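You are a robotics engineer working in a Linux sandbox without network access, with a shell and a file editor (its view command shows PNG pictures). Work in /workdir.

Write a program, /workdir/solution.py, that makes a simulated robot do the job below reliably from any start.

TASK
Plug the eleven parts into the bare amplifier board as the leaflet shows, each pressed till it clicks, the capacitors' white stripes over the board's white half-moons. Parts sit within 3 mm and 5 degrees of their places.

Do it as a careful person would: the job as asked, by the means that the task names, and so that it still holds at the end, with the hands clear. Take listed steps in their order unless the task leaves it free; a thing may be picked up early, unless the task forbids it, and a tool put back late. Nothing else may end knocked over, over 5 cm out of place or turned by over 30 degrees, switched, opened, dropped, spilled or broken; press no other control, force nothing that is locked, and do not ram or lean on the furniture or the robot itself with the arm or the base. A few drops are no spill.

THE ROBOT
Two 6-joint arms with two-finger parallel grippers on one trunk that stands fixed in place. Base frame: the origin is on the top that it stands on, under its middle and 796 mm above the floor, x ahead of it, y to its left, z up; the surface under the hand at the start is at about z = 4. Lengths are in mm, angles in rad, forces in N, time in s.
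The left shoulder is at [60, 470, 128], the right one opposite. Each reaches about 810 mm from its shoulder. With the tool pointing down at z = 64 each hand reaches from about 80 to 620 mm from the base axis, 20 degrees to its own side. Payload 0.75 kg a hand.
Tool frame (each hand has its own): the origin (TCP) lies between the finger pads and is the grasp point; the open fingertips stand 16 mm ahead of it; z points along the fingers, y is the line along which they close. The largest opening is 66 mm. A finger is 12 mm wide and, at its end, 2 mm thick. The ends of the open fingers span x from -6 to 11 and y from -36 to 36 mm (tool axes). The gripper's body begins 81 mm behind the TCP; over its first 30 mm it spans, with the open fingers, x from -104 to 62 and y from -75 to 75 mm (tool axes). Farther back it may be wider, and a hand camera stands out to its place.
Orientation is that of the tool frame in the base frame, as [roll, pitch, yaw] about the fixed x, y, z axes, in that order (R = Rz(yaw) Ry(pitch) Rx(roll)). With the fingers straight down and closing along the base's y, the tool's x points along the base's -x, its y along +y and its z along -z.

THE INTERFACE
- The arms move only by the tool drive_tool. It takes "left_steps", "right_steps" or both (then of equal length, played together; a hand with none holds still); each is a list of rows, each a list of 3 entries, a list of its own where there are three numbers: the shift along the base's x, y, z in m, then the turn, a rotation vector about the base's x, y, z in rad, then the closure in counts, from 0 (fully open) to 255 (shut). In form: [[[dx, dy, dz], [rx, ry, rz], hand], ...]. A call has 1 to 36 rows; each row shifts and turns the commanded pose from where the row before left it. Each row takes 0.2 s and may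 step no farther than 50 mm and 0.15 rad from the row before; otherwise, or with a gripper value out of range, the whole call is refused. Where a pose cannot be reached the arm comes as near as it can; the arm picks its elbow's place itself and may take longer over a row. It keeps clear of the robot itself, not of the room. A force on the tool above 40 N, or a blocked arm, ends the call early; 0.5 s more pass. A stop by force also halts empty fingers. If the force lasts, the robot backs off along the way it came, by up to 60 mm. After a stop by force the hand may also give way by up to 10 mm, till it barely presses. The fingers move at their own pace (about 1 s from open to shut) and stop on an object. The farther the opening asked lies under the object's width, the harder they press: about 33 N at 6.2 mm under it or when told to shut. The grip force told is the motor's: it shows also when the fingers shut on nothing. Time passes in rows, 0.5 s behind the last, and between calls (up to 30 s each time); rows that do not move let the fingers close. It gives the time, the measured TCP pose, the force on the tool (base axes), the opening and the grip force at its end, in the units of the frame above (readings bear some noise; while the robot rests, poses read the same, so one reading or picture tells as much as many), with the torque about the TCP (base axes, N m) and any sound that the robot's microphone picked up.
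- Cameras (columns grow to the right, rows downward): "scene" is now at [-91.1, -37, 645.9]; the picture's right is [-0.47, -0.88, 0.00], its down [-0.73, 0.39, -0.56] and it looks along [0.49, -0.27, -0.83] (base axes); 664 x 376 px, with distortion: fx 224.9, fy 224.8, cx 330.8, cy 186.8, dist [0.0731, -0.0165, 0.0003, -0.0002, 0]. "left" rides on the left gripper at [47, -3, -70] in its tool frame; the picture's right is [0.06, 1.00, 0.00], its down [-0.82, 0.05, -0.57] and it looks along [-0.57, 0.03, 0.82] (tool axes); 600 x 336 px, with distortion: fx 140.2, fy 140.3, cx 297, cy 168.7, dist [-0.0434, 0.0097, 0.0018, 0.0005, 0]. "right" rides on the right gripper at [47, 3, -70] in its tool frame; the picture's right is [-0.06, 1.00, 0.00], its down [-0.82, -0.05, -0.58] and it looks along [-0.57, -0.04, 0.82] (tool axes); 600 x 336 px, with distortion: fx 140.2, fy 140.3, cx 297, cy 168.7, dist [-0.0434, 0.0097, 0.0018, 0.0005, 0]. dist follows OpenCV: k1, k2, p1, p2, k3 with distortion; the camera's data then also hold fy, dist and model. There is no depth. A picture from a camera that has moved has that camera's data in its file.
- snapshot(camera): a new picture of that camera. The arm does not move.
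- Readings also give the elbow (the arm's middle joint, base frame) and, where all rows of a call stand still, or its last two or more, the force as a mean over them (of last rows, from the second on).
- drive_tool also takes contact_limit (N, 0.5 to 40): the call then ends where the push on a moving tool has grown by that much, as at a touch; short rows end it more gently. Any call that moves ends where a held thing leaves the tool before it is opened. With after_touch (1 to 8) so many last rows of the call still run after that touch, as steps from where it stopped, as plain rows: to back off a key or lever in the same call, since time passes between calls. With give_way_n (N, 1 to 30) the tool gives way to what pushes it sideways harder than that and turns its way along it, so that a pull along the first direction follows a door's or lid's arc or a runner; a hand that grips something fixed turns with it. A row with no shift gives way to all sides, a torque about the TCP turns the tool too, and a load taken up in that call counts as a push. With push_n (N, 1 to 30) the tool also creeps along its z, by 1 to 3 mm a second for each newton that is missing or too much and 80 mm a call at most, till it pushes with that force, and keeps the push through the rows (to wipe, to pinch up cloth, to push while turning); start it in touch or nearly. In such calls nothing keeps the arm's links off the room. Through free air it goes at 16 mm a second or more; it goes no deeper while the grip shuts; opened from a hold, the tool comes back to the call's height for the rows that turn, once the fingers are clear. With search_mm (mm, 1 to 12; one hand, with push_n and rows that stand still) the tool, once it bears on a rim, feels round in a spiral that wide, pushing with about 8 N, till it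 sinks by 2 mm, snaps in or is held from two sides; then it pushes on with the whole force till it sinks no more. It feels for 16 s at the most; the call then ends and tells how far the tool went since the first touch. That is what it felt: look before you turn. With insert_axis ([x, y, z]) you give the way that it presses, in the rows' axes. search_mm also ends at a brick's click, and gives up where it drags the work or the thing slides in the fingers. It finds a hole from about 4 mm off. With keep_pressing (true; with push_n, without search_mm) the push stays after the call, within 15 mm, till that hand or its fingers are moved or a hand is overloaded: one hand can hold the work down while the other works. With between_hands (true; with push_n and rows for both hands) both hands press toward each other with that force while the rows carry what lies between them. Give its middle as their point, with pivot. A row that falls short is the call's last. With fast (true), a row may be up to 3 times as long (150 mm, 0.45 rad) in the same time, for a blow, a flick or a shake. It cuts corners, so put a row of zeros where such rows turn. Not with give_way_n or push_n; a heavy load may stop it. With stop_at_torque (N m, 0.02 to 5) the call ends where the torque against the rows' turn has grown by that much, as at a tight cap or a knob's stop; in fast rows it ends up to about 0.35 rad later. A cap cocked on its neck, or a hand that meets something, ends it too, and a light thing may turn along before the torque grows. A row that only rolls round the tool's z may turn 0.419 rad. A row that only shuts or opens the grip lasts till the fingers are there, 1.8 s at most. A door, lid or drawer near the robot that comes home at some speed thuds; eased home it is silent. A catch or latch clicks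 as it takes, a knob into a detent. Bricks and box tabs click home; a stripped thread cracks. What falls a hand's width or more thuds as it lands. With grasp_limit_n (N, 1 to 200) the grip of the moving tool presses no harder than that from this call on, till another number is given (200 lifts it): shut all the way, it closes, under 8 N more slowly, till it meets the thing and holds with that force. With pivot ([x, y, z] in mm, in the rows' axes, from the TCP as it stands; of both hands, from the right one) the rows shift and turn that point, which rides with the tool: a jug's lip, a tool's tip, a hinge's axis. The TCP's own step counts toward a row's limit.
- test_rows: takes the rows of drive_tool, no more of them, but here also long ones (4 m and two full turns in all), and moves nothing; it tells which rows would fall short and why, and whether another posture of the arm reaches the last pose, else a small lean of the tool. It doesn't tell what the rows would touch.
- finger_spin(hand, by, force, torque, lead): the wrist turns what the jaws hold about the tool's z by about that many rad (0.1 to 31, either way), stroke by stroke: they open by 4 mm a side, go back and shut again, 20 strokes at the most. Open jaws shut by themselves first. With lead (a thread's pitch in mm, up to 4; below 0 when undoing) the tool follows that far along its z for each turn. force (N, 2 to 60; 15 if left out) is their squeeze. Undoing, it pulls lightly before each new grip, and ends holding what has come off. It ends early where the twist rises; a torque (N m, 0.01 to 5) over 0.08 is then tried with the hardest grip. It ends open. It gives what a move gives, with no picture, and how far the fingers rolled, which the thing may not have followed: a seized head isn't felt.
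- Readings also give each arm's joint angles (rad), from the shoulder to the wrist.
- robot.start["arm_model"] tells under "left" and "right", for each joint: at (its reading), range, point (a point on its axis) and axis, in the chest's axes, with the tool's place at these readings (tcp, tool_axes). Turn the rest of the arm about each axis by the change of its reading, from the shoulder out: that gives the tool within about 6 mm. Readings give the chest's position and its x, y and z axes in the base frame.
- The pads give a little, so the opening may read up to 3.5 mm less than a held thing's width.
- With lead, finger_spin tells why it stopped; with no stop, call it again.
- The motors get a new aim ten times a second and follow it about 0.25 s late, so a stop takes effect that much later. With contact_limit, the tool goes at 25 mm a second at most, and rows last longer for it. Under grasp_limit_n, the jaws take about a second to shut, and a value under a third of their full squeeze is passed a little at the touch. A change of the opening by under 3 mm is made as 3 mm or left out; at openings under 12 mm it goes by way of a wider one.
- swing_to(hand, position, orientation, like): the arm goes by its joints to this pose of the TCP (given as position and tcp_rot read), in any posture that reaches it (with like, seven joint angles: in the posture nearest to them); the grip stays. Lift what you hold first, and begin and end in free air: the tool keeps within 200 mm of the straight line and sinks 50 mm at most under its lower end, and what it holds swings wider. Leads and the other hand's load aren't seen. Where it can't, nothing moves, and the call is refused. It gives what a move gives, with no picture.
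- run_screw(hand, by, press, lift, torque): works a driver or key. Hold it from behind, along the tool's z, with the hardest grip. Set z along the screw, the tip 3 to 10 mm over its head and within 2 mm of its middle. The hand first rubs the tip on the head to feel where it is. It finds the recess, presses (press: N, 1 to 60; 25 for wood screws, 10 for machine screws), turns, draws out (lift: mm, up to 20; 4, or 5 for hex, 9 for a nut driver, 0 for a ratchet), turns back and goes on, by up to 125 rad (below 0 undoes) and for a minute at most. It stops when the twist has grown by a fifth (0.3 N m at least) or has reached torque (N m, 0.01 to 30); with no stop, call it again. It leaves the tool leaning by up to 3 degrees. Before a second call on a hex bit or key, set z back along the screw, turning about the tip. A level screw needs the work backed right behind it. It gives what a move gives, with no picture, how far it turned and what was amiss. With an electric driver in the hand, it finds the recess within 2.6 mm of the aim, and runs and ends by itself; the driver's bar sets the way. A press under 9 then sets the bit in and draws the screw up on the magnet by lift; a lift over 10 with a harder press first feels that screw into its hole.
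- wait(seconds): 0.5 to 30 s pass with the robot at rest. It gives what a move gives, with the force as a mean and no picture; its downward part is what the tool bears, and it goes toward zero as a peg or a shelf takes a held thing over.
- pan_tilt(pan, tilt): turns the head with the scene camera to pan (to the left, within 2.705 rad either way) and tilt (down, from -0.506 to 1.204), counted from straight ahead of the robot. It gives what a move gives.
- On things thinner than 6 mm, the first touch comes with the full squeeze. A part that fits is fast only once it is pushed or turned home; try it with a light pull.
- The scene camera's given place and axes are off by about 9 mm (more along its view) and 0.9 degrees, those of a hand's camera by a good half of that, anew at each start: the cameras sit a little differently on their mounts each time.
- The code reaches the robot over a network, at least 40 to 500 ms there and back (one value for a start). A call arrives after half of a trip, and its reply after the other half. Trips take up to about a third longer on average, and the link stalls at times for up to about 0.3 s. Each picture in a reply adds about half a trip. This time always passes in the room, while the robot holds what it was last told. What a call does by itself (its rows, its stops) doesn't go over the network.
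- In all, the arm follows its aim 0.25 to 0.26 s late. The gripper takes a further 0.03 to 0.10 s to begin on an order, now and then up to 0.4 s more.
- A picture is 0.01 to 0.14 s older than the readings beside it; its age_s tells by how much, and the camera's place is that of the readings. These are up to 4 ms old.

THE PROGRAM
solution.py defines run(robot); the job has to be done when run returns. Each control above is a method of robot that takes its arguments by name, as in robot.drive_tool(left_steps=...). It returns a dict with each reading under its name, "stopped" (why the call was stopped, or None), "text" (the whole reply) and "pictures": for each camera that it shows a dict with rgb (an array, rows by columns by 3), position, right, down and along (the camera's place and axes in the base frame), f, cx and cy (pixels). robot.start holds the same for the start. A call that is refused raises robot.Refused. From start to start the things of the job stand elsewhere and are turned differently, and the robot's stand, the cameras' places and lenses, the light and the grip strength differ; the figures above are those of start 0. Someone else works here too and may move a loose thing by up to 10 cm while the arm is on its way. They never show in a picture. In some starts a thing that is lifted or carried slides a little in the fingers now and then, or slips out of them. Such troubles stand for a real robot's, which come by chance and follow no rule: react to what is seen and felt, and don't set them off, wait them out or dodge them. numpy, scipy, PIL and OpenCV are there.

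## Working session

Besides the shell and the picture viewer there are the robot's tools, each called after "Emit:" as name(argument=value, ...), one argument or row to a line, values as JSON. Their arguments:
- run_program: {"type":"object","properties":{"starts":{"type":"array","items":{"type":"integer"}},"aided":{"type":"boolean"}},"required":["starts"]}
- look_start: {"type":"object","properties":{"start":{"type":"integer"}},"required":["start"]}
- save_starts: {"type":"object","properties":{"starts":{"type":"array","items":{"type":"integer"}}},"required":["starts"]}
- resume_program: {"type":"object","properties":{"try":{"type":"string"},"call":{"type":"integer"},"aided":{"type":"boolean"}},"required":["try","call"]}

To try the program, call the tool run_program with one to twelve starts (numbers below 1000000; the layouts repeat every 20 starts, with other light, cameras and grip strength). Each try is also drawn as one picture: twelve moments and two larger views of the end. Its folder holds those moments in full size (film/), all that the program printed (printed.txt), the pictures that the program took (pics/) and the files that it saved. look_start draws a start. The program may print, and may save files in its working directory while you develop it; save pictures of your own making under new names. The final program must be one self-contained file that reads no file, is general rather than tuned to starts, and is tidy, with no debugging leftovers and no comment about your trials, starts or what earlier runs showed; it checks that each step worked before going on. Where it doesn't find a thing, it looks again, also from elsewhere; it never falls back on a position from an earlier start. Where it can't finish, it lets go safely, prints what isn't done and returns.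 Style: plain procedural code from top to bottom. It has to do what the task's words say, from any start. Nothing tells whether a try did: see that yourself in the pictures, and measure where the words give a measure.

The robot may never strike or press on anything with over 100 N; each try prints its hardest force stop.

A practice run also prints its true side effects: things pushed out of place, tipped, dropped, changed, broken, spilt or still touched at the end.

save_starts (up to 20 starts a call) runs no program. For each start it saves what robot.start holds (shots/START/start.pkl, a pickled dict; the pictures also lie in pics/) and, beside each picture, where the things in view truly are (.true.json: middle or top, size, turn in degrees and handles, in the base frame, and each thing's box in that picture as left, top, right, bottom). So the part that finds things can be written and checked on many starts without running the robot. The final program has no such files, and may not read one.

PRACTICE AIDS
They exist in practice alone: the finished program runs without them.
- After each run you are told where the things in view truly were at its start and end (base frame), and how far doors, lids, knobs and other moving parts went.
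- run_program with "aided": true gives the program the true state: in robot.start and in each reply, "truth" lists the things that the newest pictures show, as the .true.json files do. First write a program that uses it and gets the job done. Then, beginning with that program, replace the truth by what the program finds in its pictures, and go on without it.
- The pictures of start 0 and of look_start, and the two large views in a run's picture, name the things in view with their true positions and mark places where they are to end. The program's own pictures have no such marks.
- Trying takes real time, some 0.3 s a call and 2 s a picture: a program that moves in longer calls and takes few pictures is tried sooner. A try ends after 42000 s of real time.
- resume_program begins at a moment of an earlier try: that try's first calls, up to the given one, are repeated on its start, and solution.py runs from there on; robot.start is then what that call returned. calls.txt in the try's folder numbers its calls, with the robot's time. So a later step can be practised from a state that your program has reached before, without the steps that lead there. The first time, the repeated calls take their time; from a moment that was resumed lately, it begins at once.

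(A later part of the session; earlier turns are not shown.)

```bash
cd /workdir && cat src/70_main.py devlog.py
```

```text
# ---------------------------------------------------------------- the job

# The parts that are easiest to make out come first, so that they are not taken for others.
KINDS = ('terminal', 'terminal', 'relay', 'relay', 'transformer', 'film capacitor', 'choke', 'blue capacitor',
         'tall capacitor', 'tall capacitor', 'cooler')
TRIES = 12


def start_up(robot):
    """Parks both arms out of the scene camera's way."""
    WORLD.clear()
    WORLD.update(robot=robot, stands=[], snaps=0, pops=0, rounds=0, stale=False)
    WORLD['parts'] = [{'shape': SHAPES[kind], 'pose': None, 'site': None, 'fast': False, 'straight': True, 'inspected': False,
                       'failed': []} for kind in KINDS]
    for hand in HANDS:
        ARM[hand] = {'errors': np.zeros(len(ARM_ERRORS)), 'eye': CAMERA_MOUNTS[hand], 'tint': np.ones(3, np.float32),
                     'closure': 0, 'held': None}
    for hand in HANDS:
        swing(hand, parking_pose(hand))


def explore():
    """Calibrates the arms and finds everything on the bench; tells whether that worked."""
    rough = WORLD['board'] = WORLD['bench'] = find_board()
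    if rough is None:
        return False
    sightings, views = [], []
    for hand in ('right', 'left'):
        WORLD['leaflet'] = WORLD['bench'] @ shift(LEAFLET_FOOT - 10, 0, MAT_TOP)
        WORLD['heights'] = bench_map([])
        call_up(hand)
        taken = calibrate_hand(hand, sightings, rough)
        if taken is None:
            return False
        taken += survey(hand)
        ARM[hand]['tint'] = tint(taken)
        views += taken
    take_stock([place_view(view) for view in views])
    return True


def choose(site):
    """The part to take for a site and the plan for it, or None. A part that lies on the board comes first."""
    loose = [part for part in WORLD['parts'] if part['shape']['kind'] == SITES[site][0] and not part['fast']]
    for part in loose:
        if part['pose'] is not None and not (part['sure'] and (upright(part['pose']) or part['inspected'])):
            inspect(part)
    choices = [(part, plan(part, site)) for part in loose if part['pose'] is not None]
    return min((choice for choice in choices if np.isfinite(choice[1]['cost'])), default=None,
               key=lambda choice: choice[1]['cost'] - 10 * lies_on(fixtures()[0], middle_of(choice[0])))


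def deliver(hand, places):
    """Puts the held part down at the best place that will take it."""
    part = ARM[hand]['held']
    measure_grip(hand, look(hand))
    for _ in range(4):
        place = destination(hand, part, places)
        if place is None or put(hand, place) or not holding(hand):
            break
        for other in places:
            other['remaining'] += 0.6 * (np.linalg.norm(place_pose(other)[:3, 3] - place_pose(place)[:3, 3]) < 10)
    if holding(hand):
        set_aside(hand)


def fill(site):
    """Plugs a part into a site; tells whether it clicked in."""
    searches = 0
    for _ in range(TRIES):
        if WORLD['stale']:
            look_round()
        choice = choose(site)
        if choice is None:
            searches += 1
            if searches > 3:
                break
            WORLD['stale'] = True
            continue
        part, way = choice
        if pick(part, way['hand'], way['grasp'], way['width']):
            deliver(way['hand'], way['places'])
            if part['site'] == site and not part['fast']:
                part['fast'] = press_on_top(part)
            if part['fast']:
                return True
    return False


def press_again():
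    """Presses the plugged parts, the latest first, for as long as one that was heard to come out has not clicked again."""
    plugged = sorted((part for part in WORLD['parts'] if part['fast']), key=lambda part: -part['site'])
    for part in plugged:
        if WORLD['snaps'] - WORLD['pops'] < sum(other['fast'] for other in plugged):
            press_on_top(part)


def open_sites():
    return [site for site in range(len(SITES)) if not any(part['fast'] and part['site'] == site for part in WORLD['parts'])]


def job(robot):
    start_up(robot)
    if not explore():
        print('Not done: the board was not found, no part is plugged in.')
        return
    for _ in range(2):
        for site in open_sites():
            fill(site)
            press_again()
    for hand in HANDS:
        park(hand)
    if open_sites():
        print('Not plugged in:', ', '.join(SITES[site][0] for site in open_sites()))


import pickle, time, traceback, sys as _sys
CAP = 1500
DEV = {'clock': 0, 'n': 0, 'depth': 0}
class Logged:
    def __init__(s,robot):
        s.r=robot; s.start=robot.start; s.Refused=robot.Refused; s.f=open('log.pkl','wb')
    def __getattr__(s,n):
        def call(**k):
            o=getattr(s.r,n)(**k); DEV['n']+=1; DEV['clock']=o.get('clock',DEV['clock']); DEV['last']=o
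            pickle.dump((n,k,dict(o)),s.f); s.f.flush()
            h='left' if 'left_steps' in k else 'right'
            if DEV['clock']>CAP: raise KeyboardInterrupt
            if o.get('stopped') or o.get('heard'): note('   !!',h,o.get('heard'),str(o.get('stopped'))[:110],o.get('the %s tool went since the first touch'%h,''))
            elif 'search_mm' in k: note('   !! search ended',o.get('the %s tool went since the first touch'%h,''))
            return o
        return call
def note(*a):
    with open('trace.txt','a') as f: print('%3d %6.1f'%(DEV['n'],DEV['clock']),' '*DEV['depth'],*a,file=f)
def brief(x):
    if isinstance(x,np.ndarray) and x.shape==(4,4): return 'T%s/%d/%d'%(x[:3,3].round(1),np.degrees(np.arccos(np.clip(x[2,2],-1,1))),heading(x))
    if isinstance(x,np.ndarray): return str(x.round(2)) if x.size<8 else 'arr'
    if isinstance(x,dict):
        if 'site' in x and 'shape' in x: return x['shape']['kind'][:5]+'@'+(brief(x['pose']) if x['pose'] is not None else 'None')+('' if x.get('sure') else '?')
        if 'remaining' in x: return x['kind']+brief(place_pose(x))
        if 'grasp' in x: return 'plan(%.2f %s w%.0f)'%(x['cost'],x['hand'],x['width'])
        if 'text' in x: return ''
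        return 'view' if 'rgb' in x else 'dict'
    if isinstance(x,(list,tuple)): return '['+' '.join(brief(y) for y in x[:3])+']' if len(x)<4 else '[%d]'%len(x)
    if isinstance(x,(float,np.floating)): return '%.2f'%x
    return str(x)
def snap_state(tag):
    def slim(d): return {k:v for k,v in d.items() if k not in ('robot','rays','heights')}
    pickle.dump((tag,DEV['n'],{h:slim(ARM[h]) for h in HANDS},slim(WORLD),WORLD['heights'].astype(np.float16) if tag in('fill',) else None),DEV['states']); DEV['states'].flush()
def wrap(name,pre=False,extra=None,state=False):
    f=globals()[name]
    def g(*a,**k):
        if state: snap_state(name)
        if pre: note('>',name,*map(brief,a))
        before=extra(None,*a) if extra else None
        DEV['depth']+=1
        try: r=f(*a,**k)
        finally: DEV['depth']-=1
        note('<' if pre else '-',name,*(map(brief,a) if not pre else ()),'=',brief(r),extra([before],*a) if extra else '')
        return r
    globals()[name]=g
def delta(a,b): t=twist(b@inverse(a)); return '%s %s'%((b[:3,3]-a[:3,3]).round(1),np.degrees(t[3:]).round(1))
def x_grip(b,h,*a):
    p=ARM[h]['held']
    return p['in hand'].copy() if b is None else delta(b[0],p['in hand'])+' op %.1f '%ARM[h]['opening']+DEV.get('verdict0','')+DEV.get('verdict','')
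def x_refit(b,p,*a): return p['pose'].copy() if b is None else (delta(b[0],p['pose']) if p['pose'] is not None else '')+DEV.get('verdict','')
def x_board(b,*a): return WORLD['board'].copy() if b is None else delta(b[0],WORLD['board'])
def x_stand(b,s,*a): return s['pose'].copy() if b is None else delta(b[0],s['pose'])
def x_tool(b,h,point,*a):
    if b is None: return apply(tool_pose(h),point)
    return 'moved %s F %s'%((apply(tool_pose(h),point)-b[0]).round(1),DEV['last'][h+'_force'])
def x_poke(b,h,place,off):
    if b is None: return ARM[h]['held']
    T=tool_pose(h); Pl=place_pose(place); tx=(inverse(Pl)@T)[:2,0]
    return 'z %.1f F %s toolx %s'%((T@b[0]['in hand'])[2,3]-Pl[2,3],DEV['last'][h+'_force'],tx.round(1))
_lower=lower
def lower(h,goal,height,depth):
    r=_lower(h,goal,height,depth)
    if depth!=7 or ARM[h]['held'] is None: note('  lower miss',(apply(tool_pose(h),CONTACT)-apply(goal,CONTACT)).round(1),DEV['last'][h+'_force'])
    return r
def x_open(b,h,*a): return '' if b is None else 'op %.1f'%ARM[h]['opening']
def x_part(b,p,*a): return '' if b is None else brief(p)+' merit %.2f'%p.get('merit',0)
def x_stock(b,*a): return '' if b is None else ''.join('\n           '+brief(p)+' %.2f'%p.get('merit',0) for p in WORLD['parts'] if not p['fast'])
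_match=match
def match(*a,**k):
    r=_match(*a,**k); v=r[1]; DEV['verdict0']=DEV.get('verdict',''); DEV['verdict']=' g%.2f m%.2f n%d'%(v[0]/max(v[2],1),v[1]/max(v[2],1),v[2]); return r
_travel=travel
def travel(hand,goal,*a):
    r=_travel(hand,goal,*a)
    if not r: note('   travel failed',hand,brief(goal))
    return r
wrap('fill',True,state=True); wrap('pick',True,state=True); wrap('put',True,state=True); wrap('press_on_top',True); wrap('look_round',True,state=True); wrap('inspect',False,x_part,True); wrap('set_aside',True)
wrap('measure_grip',extra=x_grip,state=True); wrap('refit',extra=x_refit,state=True); wrap('track_board',extra=x_board,state=True); wrap('track_stand',extra=x_stand,state=True)
wrap('bear',extra=x_tool); wrap('poke',extra=x_poke); wrap('plan'); wrap('take_stock',extra=x_stock,state=True); wrap('set_opening',extra=x_open); wrap('swing'); wrap('locate_board')
def run(robot):
    np.set_printoptions(precision=2,suppress=True,linewidth=200)
    DEV['states']=open('states.pkl','wb'); t=time.process_time()
    try: job(Logged(robot))
    except KeyboardInterrupt: print('cap')
    except Exception: note(traceback.format_exc()); print(traceback.format_exc()[-300:])
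    note('cpu',time.process_time()-t); print('fast',sum(p['fast'] for p in WORLD['parts']),int(DEV['clock']))
```

```bash
cd /workdir && cat src/60_plan.py src/40_shapes.py
```

```text
# ---------------------------------------------------------------- planning grasps and regrasps

CONTACT = np.array([3.4, 0, 12])
GRIP_ROOM = 6.0
PAD_GIVE = 1.2


def roll_of(form, placed):
    """The turn about its axis by which a lying round part is off a flat side, in degrees."""
    return np.degrees(np.arctan2(placed[2, 1], placed[2, 0])) if form['round'] and abs(placed[2, 2]) < 0.7 else 0.0


def grasps(form, placed):
    """The tool's poses in a part's frame, with the width gripped and the drawback of each."""
    depth, width, height = form['size']
    azimuths = np.arange(0, 360, 22.5 if form['round'] else 90)
    spins = np.array([turn('z', roll_of(form, placed) + azimuth) for azimuth in azimuths])
    levels = ((max(height / 2, height - 12), 0.0), (height - 7, 0.02), (height - 4, 0.15))
    asides = (0, -1.7, 1.7) if form['round'] else (0, -1.7, 1.7, -3.4, 3.4)
    rows = [(shift(aside, 0, level) @ turn('y', angle), drawback + 0.01 * aside**2, 0)
            for (level, drawback), aside, angle in itertools.product(levels, asides, range(0, 360, 15))]
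    rows += [(shift(0, 0, (height - PIN_LENGTH) / 2) @ turn('x', side) @ turn('z', skew) @ shift(aside, 0, up) @ turn('y', angle),
              0.8 + 0.05 * aside**2 + 0.1 * up + 0.04 * abs(skew), 1)
             for side, skew, aside, up, angle in itertools.product((90, -90), (0, -12, 12, -22, 22), (0, -1.7, 1.7), (0, 1.5),
                                                                   range(-30, 31, 15))]
    frames, drawbacks, endwise = (np.array(column) for column in zip(*rows))
    widths = np.where(endwise, height + PIN_LENGTH, np.where(azimuths % 180 == 0, width, depth)[:, None])
    tools = spins[:, None] @ frames @ DOWN @ shift(*-CONTACT)
    return tools.reshape(-1, 4, 4), widths.ravel(), np.tile(drawbacks, len(spins))


def clearance_maps(part):
    heights = height_map(part)
    return {margin: widened(heights, margin) for margin in (-3, -1.5, 0, 1.5, 3, 6, 12)}


def crowding(tools, widths, maps):
    """The drawback of having the gripper at these poses, from how near it comes to things."""
    costs = np.full(len(tools), np.inf)
    for margin, room, cost in ((3, 3, 1.0), (6, 6, 0.25), (12, 11, 0.0)):
        chosen = np.flatnonzero(np.isfinite(costs) | (margin == 3))
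        costs[chosen[headroom(maps[margin], tools[chosen], BODY_POINTS) > room]] = cost
    for width in np.unique(widths):
        chosen = np.flatnonzero((widths == width) & np.isfinite(costs))
        extra = np.full(len(tools), np.inf)
        for margin, room, cost in ((-3, -1, 5.0), (-1.5, 0, 2.5), (0, 0.5, 1.0), (1.5, 1, 0.35), (3, 1.5, 0.1), (6, 3, 0.0)):
            chosen = chosen[headroom(maps[margin], tools[chosen], finger_points(width + GRIP_ROOM)) > room]
            extra[chosen] = cost
        costs += np.where(widths == width, extra, 0)
    return costs


def awkwardness(hand, tools):
    """The drawback of an arm's posture at these poses."""
    joints = joints_for(hand, tools)
    stretch = np.maximum(0, 0.9 - joints[:, 2]) + np.maximum(0, 0.7 - joints[:, 4])
    costs = 0.6 * stretch + 0.02 * joints[:, 3] ** 2 + 0.01 * joints[:, 5] ** 2
    return np.where(reachable(joints, 0.07) & reachable(joints_for(hand, shift(z=45) @ tools), 0.04), costs, np.inf)


def ratings(placed, on_board, tools, widths, maps):
    """The cost of holding a part at a pose by each of these grasps, for each hand."""
    tools = placed @ tools
    leans = np.degrees(np.arccos(np.clip(-tools[:, 2, 2], -1, 1)))
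    chosen = np.flatnonzero((leans < 54) & (abs(tools[:, 2, 1]) < 0.42))
    costs = np.full((2, len(tools)), np.inf)
    costs[:, chosen] = [awkwardness(hand, tools[chosen]) for hand in HANDS]
    chosen = np.flatnonzero(np.isfinite(costs).any(0))
    costs[:, chosen] += 0.5 + (1.2 if on_board else 0.15) * (leans[chosen] / 45) ** 2 + 2 * tools[chosen, 2, 1] ** 2 \
        + crowding(tools[chosen], widths[chosen], maps)
    return costs


def place_pose(place):
    """The pose of a part at a place, which goes with the board or with its stand."""
    return (place['stand']['pose'] if 'stand' in place else WORLD['board' if place['kind'] == 'board' else 'bench']) @ place['local']


def board_places(part, site):
    return [{'kind': 'board', 'site': site, 'local': shift(*SITES[site][1:3]) @ turn('z', angle), 'cost': 0.0}
            for angle in part['shape']['turns']]


def slot_places(part, maps):
    """The free places where a part can be stood in a slot."""
    limit = STAND_SIZE[1] - part['shape']['size'][1] / 2 - 5
    places = [{'kind': 'slot', 'stand': stand, 'local': shift(x, y) @ turn('z', angle), 'cost': 0.2}
              for stand, x, y, angle in itertools.product(WORLD['stands'], SLOTS, np.linspace(-limit, limit, 6), (0, 180))]
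    return [place for place in places if headroom(maps[6], place_pose(place), part['shape']['body']) > -2]


def side_attitudes(part, yaws):
    """The attitudes of a part on its side that suit its grasps."""
    return [turn('z', yaw) @ turn('y', 90) @ turn('z', roll - roll_of(part['shape'], part['pose']))
            for roll, yaw in itertools.product(range(0, 360, 90), yaws)]


def groove_places(part, maps):
    """The free places where a round part can be laid along a slot, which keeps it from rolling."""
    form = part['shape']
    places = [{'kind': 'groove', 'stand': stand, 'cost': 0.1,
               'local': shift(x, y, form['size'][0] / 2) @ lying @ shift(*-form['middle'])}
              for stand, x, y, lying in itertools.product(WORLD['stands'], SLOTS, (-45, 0, 45), side_attitudes(part, (90, -90)))]
    return [place for place in places if form['round'] and headroom(maps[6], place_pose(place), form['hull']) > -2]


def table_spots(heights):
    """Free spots on the table in front of the board, one on each side and one in the middle."""
    ring = np.c_[np.r_[arc(12, np.arange(0, 360, 45)), arc(26, np.arange(0, 360, 20))], np.zeros(26)]
    spots = []
    for ys in ((200, 160, 230), (120, 90, 60), (-110, -150, -70)):
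        points = apply(WORLD['bench'], corners((-170, -200, -130), ys, [TABLE_TOP]))
        spots += [point for point in points if headroom(heights, shift(*point), ring) > -2][:1]
    return spots


def table_places(part, maps):
    """Free places on the table where a part can be laid on a side."""
    form, places = part['shape'], []
    for point, lying in itertools.product(table_spots(maps[12]), side_attitudes(part, range(0, 360, 45))):
        tall = np.ptp(apply(lying, form['body'])[:, 2]) - form['size'].min()
        places.append({'kind': 'table', 'local': inverse(WORLD['bench']) @ laid(form, lying, point),
                       'cost': 0.01 * tall + 2 * form['round']})
    return places


def plan(part, site):
    """The cheapest way of a part to its site, by as many regrasps as it takes.

    Gives the hand and the grasp to begin with, and the places to choose from, each with the cost that remains from there.
    """
    maps = clearance_maps(part)
    tools, widths, drawbacks = grasps(part['shape'], part['pose'])
    start = ratings(part['pose'], False, tools, widths, maps) + drawbacks
    for hand, grasp in part['failed']:
        start[HANDS.index(hand)] += 1.5 * (np.linalg.norm(tools[:, :3, :3] - grasp[:3, :3], axis=(1, 2)) < 0.5)
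    places, costs = [], []
    for more, enough in ((board_places(part, site), 2.3), (slot_places(part, maps), 3.3), (groove_places(part, maps), 6.0 * part['shape']['round']),
                         (table_places(part, maps), np.inf)):
        places += more
        costs += [ratings(place_pose(place), place['kind'] == 'board', tools, widths, maps) for place in more]
        table = np.array(costs)
        final = np.array([place['kind'] == 'board' for place in places])
        remaining = np.where(final, 0, np.inf)
        for _ in range(4):
            onward = (table + remaining[:, None, None]).min(0)
            remaining = np.where(final, 0, (table + drawbacks + onward).min((1, 2)) + [place['cost'] for place in places])
        totals = start + (table + remaining[:, None, None]).min(0)
        if totals.min() < enough:
            break
    for place, cost in zip(places, remaining):
        place['remaining'] = cost
    side, index = np.unravel_index(np.argmin(totals), totals.shape)
    return {'cost': totals.min(), 'hand': HANDS[side], 'grasp': tools[index], 'width': widths[index], 'places': places}


def destination(hand, part, places):
    """The best of the places for a part as it is held, or None."""
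    maps, tools, widths = clearance_maps(part), inverse(part['in hand'])[None], np.array([ARM[hand]['opening'] + PAD_GIVE])
    costs = [place['remaining'] + ratings(place_pose(place), place['kind'] == 'board', tools, widths, maps)[HANDS.index(hand), 0]
             for place in places]
    return places[int(np.argmin(costs))] if np.isfinite(min(costs)) else None


# ---------------------------------------------------------------- the shapes of the parts

# Colour against white paper, and the least and most light that a face of it may catch.
MATERIALS = {'green': ((0.29, 0.67, 0.33), 0.38, 1.4), 'orange': ((0.99, 0.52, 0.22), 0.4, 1.35),
             'red': ((0.76, 0.25, 0.25), 0.38, 1.45), 'blue': ((0.22, 0.34, 0.68), 0.38, 1.35),
             'yellow': ((0.97, 0.79, 0.18), 0.35, 1.35), 'copper': ((0.6, 0.28, 0.07), 0.5, 1.5),
             'black': ((0.22, 0.21, 0.2), 0.3, 1.5), 'white': ((1.0, 0.98, 0.94), 0.48, 1.35),
             'metal': ((0.85, 0.85, 0.78), 0.42, 1.6), 'pink': ((1.0, 0.7, 0.75), 0.35, 1.35)}
PIN_LENGTH = 6.0


def prism(material, outline, bottom, top):
    """An upright convex solid: its corners, and its faces as rows of outward normal and distance."""
    outline = np.array(outline, float)
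    edges = np.roll(outline, -1, 0) - outline
    normals = edges[:, ::-1] * [1, -1] / np.linalg.norm(edges, axis=1)[:, None]
    sides = np.c_[normals, np.zeros(len(outline)), (normals * outline).sum(1)]
    return {'material': material, 'faces': np.r_[sides, [[0, 0, 1, top], [0, 0, -1, -bottom]]],
            'corners': np.array([(x, y, z) for x, y in outline for z in (bottom, top)])}


def block(material, depth, width, bottom, top, x=0.0, y=0.0):
    return prism(material, np.array([(1, 1), (-1, 1), (-1, -1), (1, -1)]) * (depth / 2, width / 2) + (x, y), bottom, top)


def arc(radius, degrees):
    return radius * np.c_[np.cos(np.radians(degrees)), np.sin(np.radians(degrees))]


def rod(material, diameter, bottom, top, y=0.0, sides=16):
    return prism(material, arc(diameter / 2 * (1 + 3.3 / sides**2), np.arange(sides) * 360 / sides) + (0, y), bottom, top)


def can(material, diameter, height):
    stripe = np.r_[[(0, 0)], arc(diameter / 2 + 0.5, np.linspace(-143.5, -36.5, 8))]
    return [rod(material, diameter, 0, height), prism('white', stripe, 3.4, height + 0.1),
            rod('metal', diameter * 0.67, height - 1, height + 0.2, sides=12)]


def shape(kind, size, key, solids):
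    """A part's frame lies in the middle of its underside, with the pins along y, as on the board."""
    spacing = next(site[3] for site in SITES if site[0] == kind)
    pins = [rod('metal', 1.8, -PIN_LENGTH, 0, y, 5) for y in (-spacing / 2, spacing / 2)]
    points = np.concatenate([solid['corners'] for solid in solids])
    body = points[ConvexHull(points).vertices]
    tips = np.array([(0, y, -PIN_LENGTH) for y in (-spacing / 2, spacing / 2)])
    return {'kind': kind, 'size': np.array(size, float), 'key': key, 'solids': solids + pins, 'body': body, 'tips': tips,
            'hull': np.r_[body, tips], 'middle': np.array([0, 0, size[2] / 2]), 'round': size[0] == size[1],
            'turns': (0,) if kind in STRIPED else (0, 180)}


SHAPES = {part['kind']: part for part in (
    shape('terminal', (12, 24, 16), 'green',
          [block('green', 12, 24, 0, 16)] + [block('black', 12.2, 5.8, 3.2, 7.5, 0, y) for y in (-6, 6)]
          + [rod('metal', 7.2, 15, 17, y, 8) for y in (-6, 6)]),
    shape('relay', (15.5, 19, 18), 'orange', [block('orange', 15.5, 19, 0, 18.1), block('white', 8.5, 12.5, 17, 18.3)]),
    shape('film capacitor', (12, 23, 19), 'red', [block('red', 12, 23, 0, 19)]),
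    shape('choke', (16, 16, 19), 'copper',
          [rod('black', 15.6, 0, 2.6), rod('copper', 15, 2.6, 15.6), rod('black', 15.6, 15.6, 19)]),
    shape('blue capacitor', (13, 13, 22), 'blue', can('blue', 13.1, 21.7)),
    shape('tall capacitor', (18, 18, 31), 'black', can('black', 17.7, 31)),
    shape('cooler', (22, 17, 28), 'metal', [block('black', 20.4, 16, 0, 27), block('white', 20.4, 3.4, 0, 28)]
          + [block('white', 1.6, 17, 0, 28, x) for x in np.linspace(-10.2, 10.2, 6)]),
    shape('transformer', (24, 30, 24), 'yellow',
          [block('black', 24.3, 27.5, 0, 4), block('black', 12.6, 29.6, 1, 23.4), block('yellow', 8.7, 30, 7.6, 23.6),
           block('yellow', 24, 20, 3, 21.4)]))}

# A stand's frame lies in the middle of its top. Its two slots run along y.
SLOTS = (-30, 30)
STAND_SIZE = (58, 75)
STANDS = {colour: {'middle': np.zeros(3), 'hull': corners((-58, 58), (-75, 75), (-12, 0)),
                   'solids': [block(colour, depth, 150, -12, 0, x) for depth, x in ((26, -45), (56, 0), (26, 45))]
                   + [block('black', 4, 150, -12, -0.1, x) for x in SLOTS]} for colour in ('pink', 'white')}
HOLDER = {'hull': corners((-61, 61), (-96, 96), (-21, 0)), 'solids': [block('black', 122, 192, -21, 0)]}


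# ---------------------------------------------------------------- matching shapes to pictures

def patch(view, point, radius, others=(), shade=1.0):
    """A small, undistorted and white-balanced picture round a point, with the nearness of the other things in it."""
    sight = apply(inverse(view['camera']), point)
    distance = np.linalg.norm(sight)
    if sight[2] < 0.35 * distance or distance < radius + 15:
        return None
    axis = np.cross((0, 0, 1), sight / distance)
    camera = view['camera'] @ pose(turn=axis / np.sinc(np.arccos(sight[2] / distance) / np.pi)) @ turn('z', 20)
    pitch = max(sight[2] / distance / view['f'], radius / distance / 60)
    half = int(radius / np.sqrt(distance**2 - radius**2) / pitch) + 6
    steps = np.arange(-half, half + 1) * pitch
    colours, shown = sample(view, plane(camera @ shift(z=1), steps, steps).swapaxes(0, 1))
    piece = {'camera': camera, 'pitch': pitch, 'colours': colours / view['white'], 'shown': shown, 'shade': shade,
             'steps': ((np.arange(4 * half + 2) - 2 * half - 0.5) * pitch / 2).astype(np.float32)}
    piece['others'] = np.zeros((4 * half + 2,) * 2, np.float32)
    for other in others:
        np.maximum(piece['others'], cast(piece, other['shape'], other['pose'])[0], out=piece['others'])
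    return piece


def cast(piece, form, placed):
    """Draws a shape at twice a patch's resolution: the inverse depth, and the number of the face seen (0 for none)."""
    steps, local = piece['steps'], inverse(piece['camera']) @ placed
    nearness, labels = np.zeros((len(steps),) * 2, np.float32), np.zeros((len(steps),) * 2, np.intp)
    first = 1
    for solid in form['solids']:
        numbers = first + np.arange(len(solid['faces']))
        first += len(numbers)
        points = apply(local, solid['corners'])
        flat = points[:, :2] / np.maximum(points[:, 2:], 1e-3)
        (left, top), (right, bottom) = np.searchsorted(steps, [flat.min(0), flat.max(0)])
        if left == right or top == bottom:
            continue
        normals = solid['faces'][:, :3] @ local[:3, :3].T
        distances = solid['faces'][:, 3] + normals @ local[:3, 3]
        a, b, c = (normals / distances[:, None]).astype(np.float32).T[:, :, None, None]
        planes = a * steps[left:right] + (b * steps[top:bottom, None] + c)
        front = planes[distances < 0]
        if len(front):
            near, window = front.min(0), np.s_[top:bottom, left:right]
            hit = (near > planes[distances > 0].max(0)) & (near > nearness[window])
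            nearness[window][hit] = near[hit]
            labels[window][hit] = numbers[distances < 0][front[:, hit].argmin(0)]
    return nearness, labels


def palette(form):
    """The colour and the limits of light for each face number of a shape."""
    if 'palette' not in form:
        rows = [MATERIALS[solid['material']] for solid in form['solids'] for _ in solid['faces']]
        form['palette'] = [np.array(column, np.float32) for column in zip(MATERIALS['black'], *rows)]
    return form['palette']


def compare(piece, form, placed, blur=0.0):
    """How well a placed shape explains a patch: its gain over the bare background, the misfit and the pixels covered.

    Also gives the normal equations for a small move of the shape (about its middle) and a shift of the picture.
    """
    def soften(image, width=np.hypot(0.8, blur)):
        return cv2.GaussianBlur(image, (0, 0), width)

    def shrink(image):
        return soften(cv2.resize(image, piece['shown'].shape, interpolation=cv2.INTER_AREA))

    nearness, labels = cast(piece, form, placed)
    solid = (labels > 0).astype(np.float32)
    covered = shrink(solid)
    hidden = (piece['others'] * 0.99 > nearness) & (labels > 0)
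    usable = piece['shown'] & (shrink(hidden.astype(np.float32)) < 0.1) & (covered > 0.01)
    if usable.sum() < 20:
        return np.zeros(3), np.zeros((9, 9))
    seen = soften(piece['colours'], blur) if blur else piece['colours']
    outside = ((covered < 0.03) & piece['shown']).astype(np.float32)
    spread = sum(soften(np.dstack([seen * outside[..., None], outside]), width) * weight
                 for width, weight in ((1.2, 1), (3.5, 0.01)))
    behind = (spread[..., :3] + 1e-6 * seen[outside > 0].sum(0) / (outside.sum() + 1)) / (spread[..., 3:] + 1e-6)
    base, dimmest, brightest = palette(form)
    counted = np.where(usable.repeat(2, 0).repeat(2, 1), labels, 0).ravel()
    counts = np.bincount(counted, minlength=len(base))[:, None]
    colours, misfit = np.zeros(base.shape, np.float32), seen
    for _ in range(3):
        fine = misfit.repeat(2, 0).repeat(2, 1).reshape(-1, 3)
        colours += np.stack([np.bincount(counted, channel, len(base)) for channel in fine.T], 1) / np.maximum(counts, 1)
        lit = base * np.clip((colours * base).sum(1) / (base * base).sum(1), dimmest * piece['shade'], brightest)[:, None]
        allowed = 0.05 + 0.08 * lit.max(1)
        colours = lit + (colours - lit) / np.maximum(1, np.linalg.norm(colours - lit, axis=1) / allowed)[:, None]
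        colours[0] = 0
        front = shrink(colours[labels])
        misfit = seen - front - (1 - covered[..., None]) * behind
    errors = (misfit[usable] ** 2).sum(1) / 0.1**2
    gain = np.log1p(((seen - behind)[usable] ** 2).sum(1) / 0.1**2) - np.log1p(errors)
    verdict = np.array([gain.sum(), np.log1p(errors) @ covered[usable], covered[usable].sum()])
    down, across = ((np.gradient(front, axis=axis) - np.gradient(covered, axis=axis)[..., None] * behind)[usable]
                    for axis in (0, 1))
    rows, columns = (np.argwhere(usable).T - len(usable) // 2) * piece['pitch']
    depths = covered[usable] / shrink(nearness)[usable]
    rays = np.c_[columns, rows, np.ones(len(rows))]
    slopes = np.stack([across, down, -across * columns[:, None] - down * rows[:, None]], -1) @ piece['camera'][:3, :3].T
    slopes /= -(depths * piece['pitch'])[:, None, None]
    levers = apply(piece['camera'], rays * depths[:, None]) - apply(placed, form['middle'])
    terms = np.concatenate([slopes, np.cross(levers[:, None], slopes), -across[..., None], -down[..., None],
                            misfit[usable][..., None]], -1) / np.sqrt(1 + errors)[:, None, None] / (0.2 * (1 + blur))
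    return verdict, terms.reshape(-1, 9).T @ terms.reshape(-1, 9)


def match(pieces, form, prior, spreads, blurs, start=None, slack=0.6):
    """Fits a shape's pose to patches, near a prior with these spreads (mm and rad, along the axes of the frame).

    Each picture may be off by some pixels of slack. Gives the pose, and the sums of what compare() tells.
    """
    placed, verdict = prior if start is None else start, np.zeros(3)
    cameras = [piece['camera'] for piece in pieces]
    pieces, offsets = [dict(piece) for piece in pieces], np.zeros((len(pieces), 2))
    weights = 1 / np.r_[spreads, [slack] * offsets.size] ** 2
    for blur in blurs:
        middle = apply(placed, form['middle'])
        strayed = np.r_[middle - apply(prior, form['middle']), twist(placed @ inverse(prior))[3:], offsets.ravel()]
        normal, pull, verdict = np.diag(weights), -weights * strayed, np.zeros(3)
        for k, piece in enumerate(pieces):
            numbers, equations = compare(piece, form, placed, blur)
            unknowns = np.r_[0:6, 6 + 2 * k, 7 + 2 * k]
            normal[np.ix_(unknowns, unknowns)] += equations[:8, :8]
            pull[unknowns] += equations[:8, 8]
            verdict += numbers
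        step = np.linalg.solve(normal, pull) * 1.2
        placed = shift(*middle) @ nudge(step) @ shift(*-middle) @ placed
        offsets += step[6:].reshape(-1, 2)
        for piece, camera, (across, down) in zip(pieces, cameras, offsets):
            piece['camera'] = camera @ pose(turn=np.array([down, -across, 0]) * piece['pitch'])
    return placed, verdict
```

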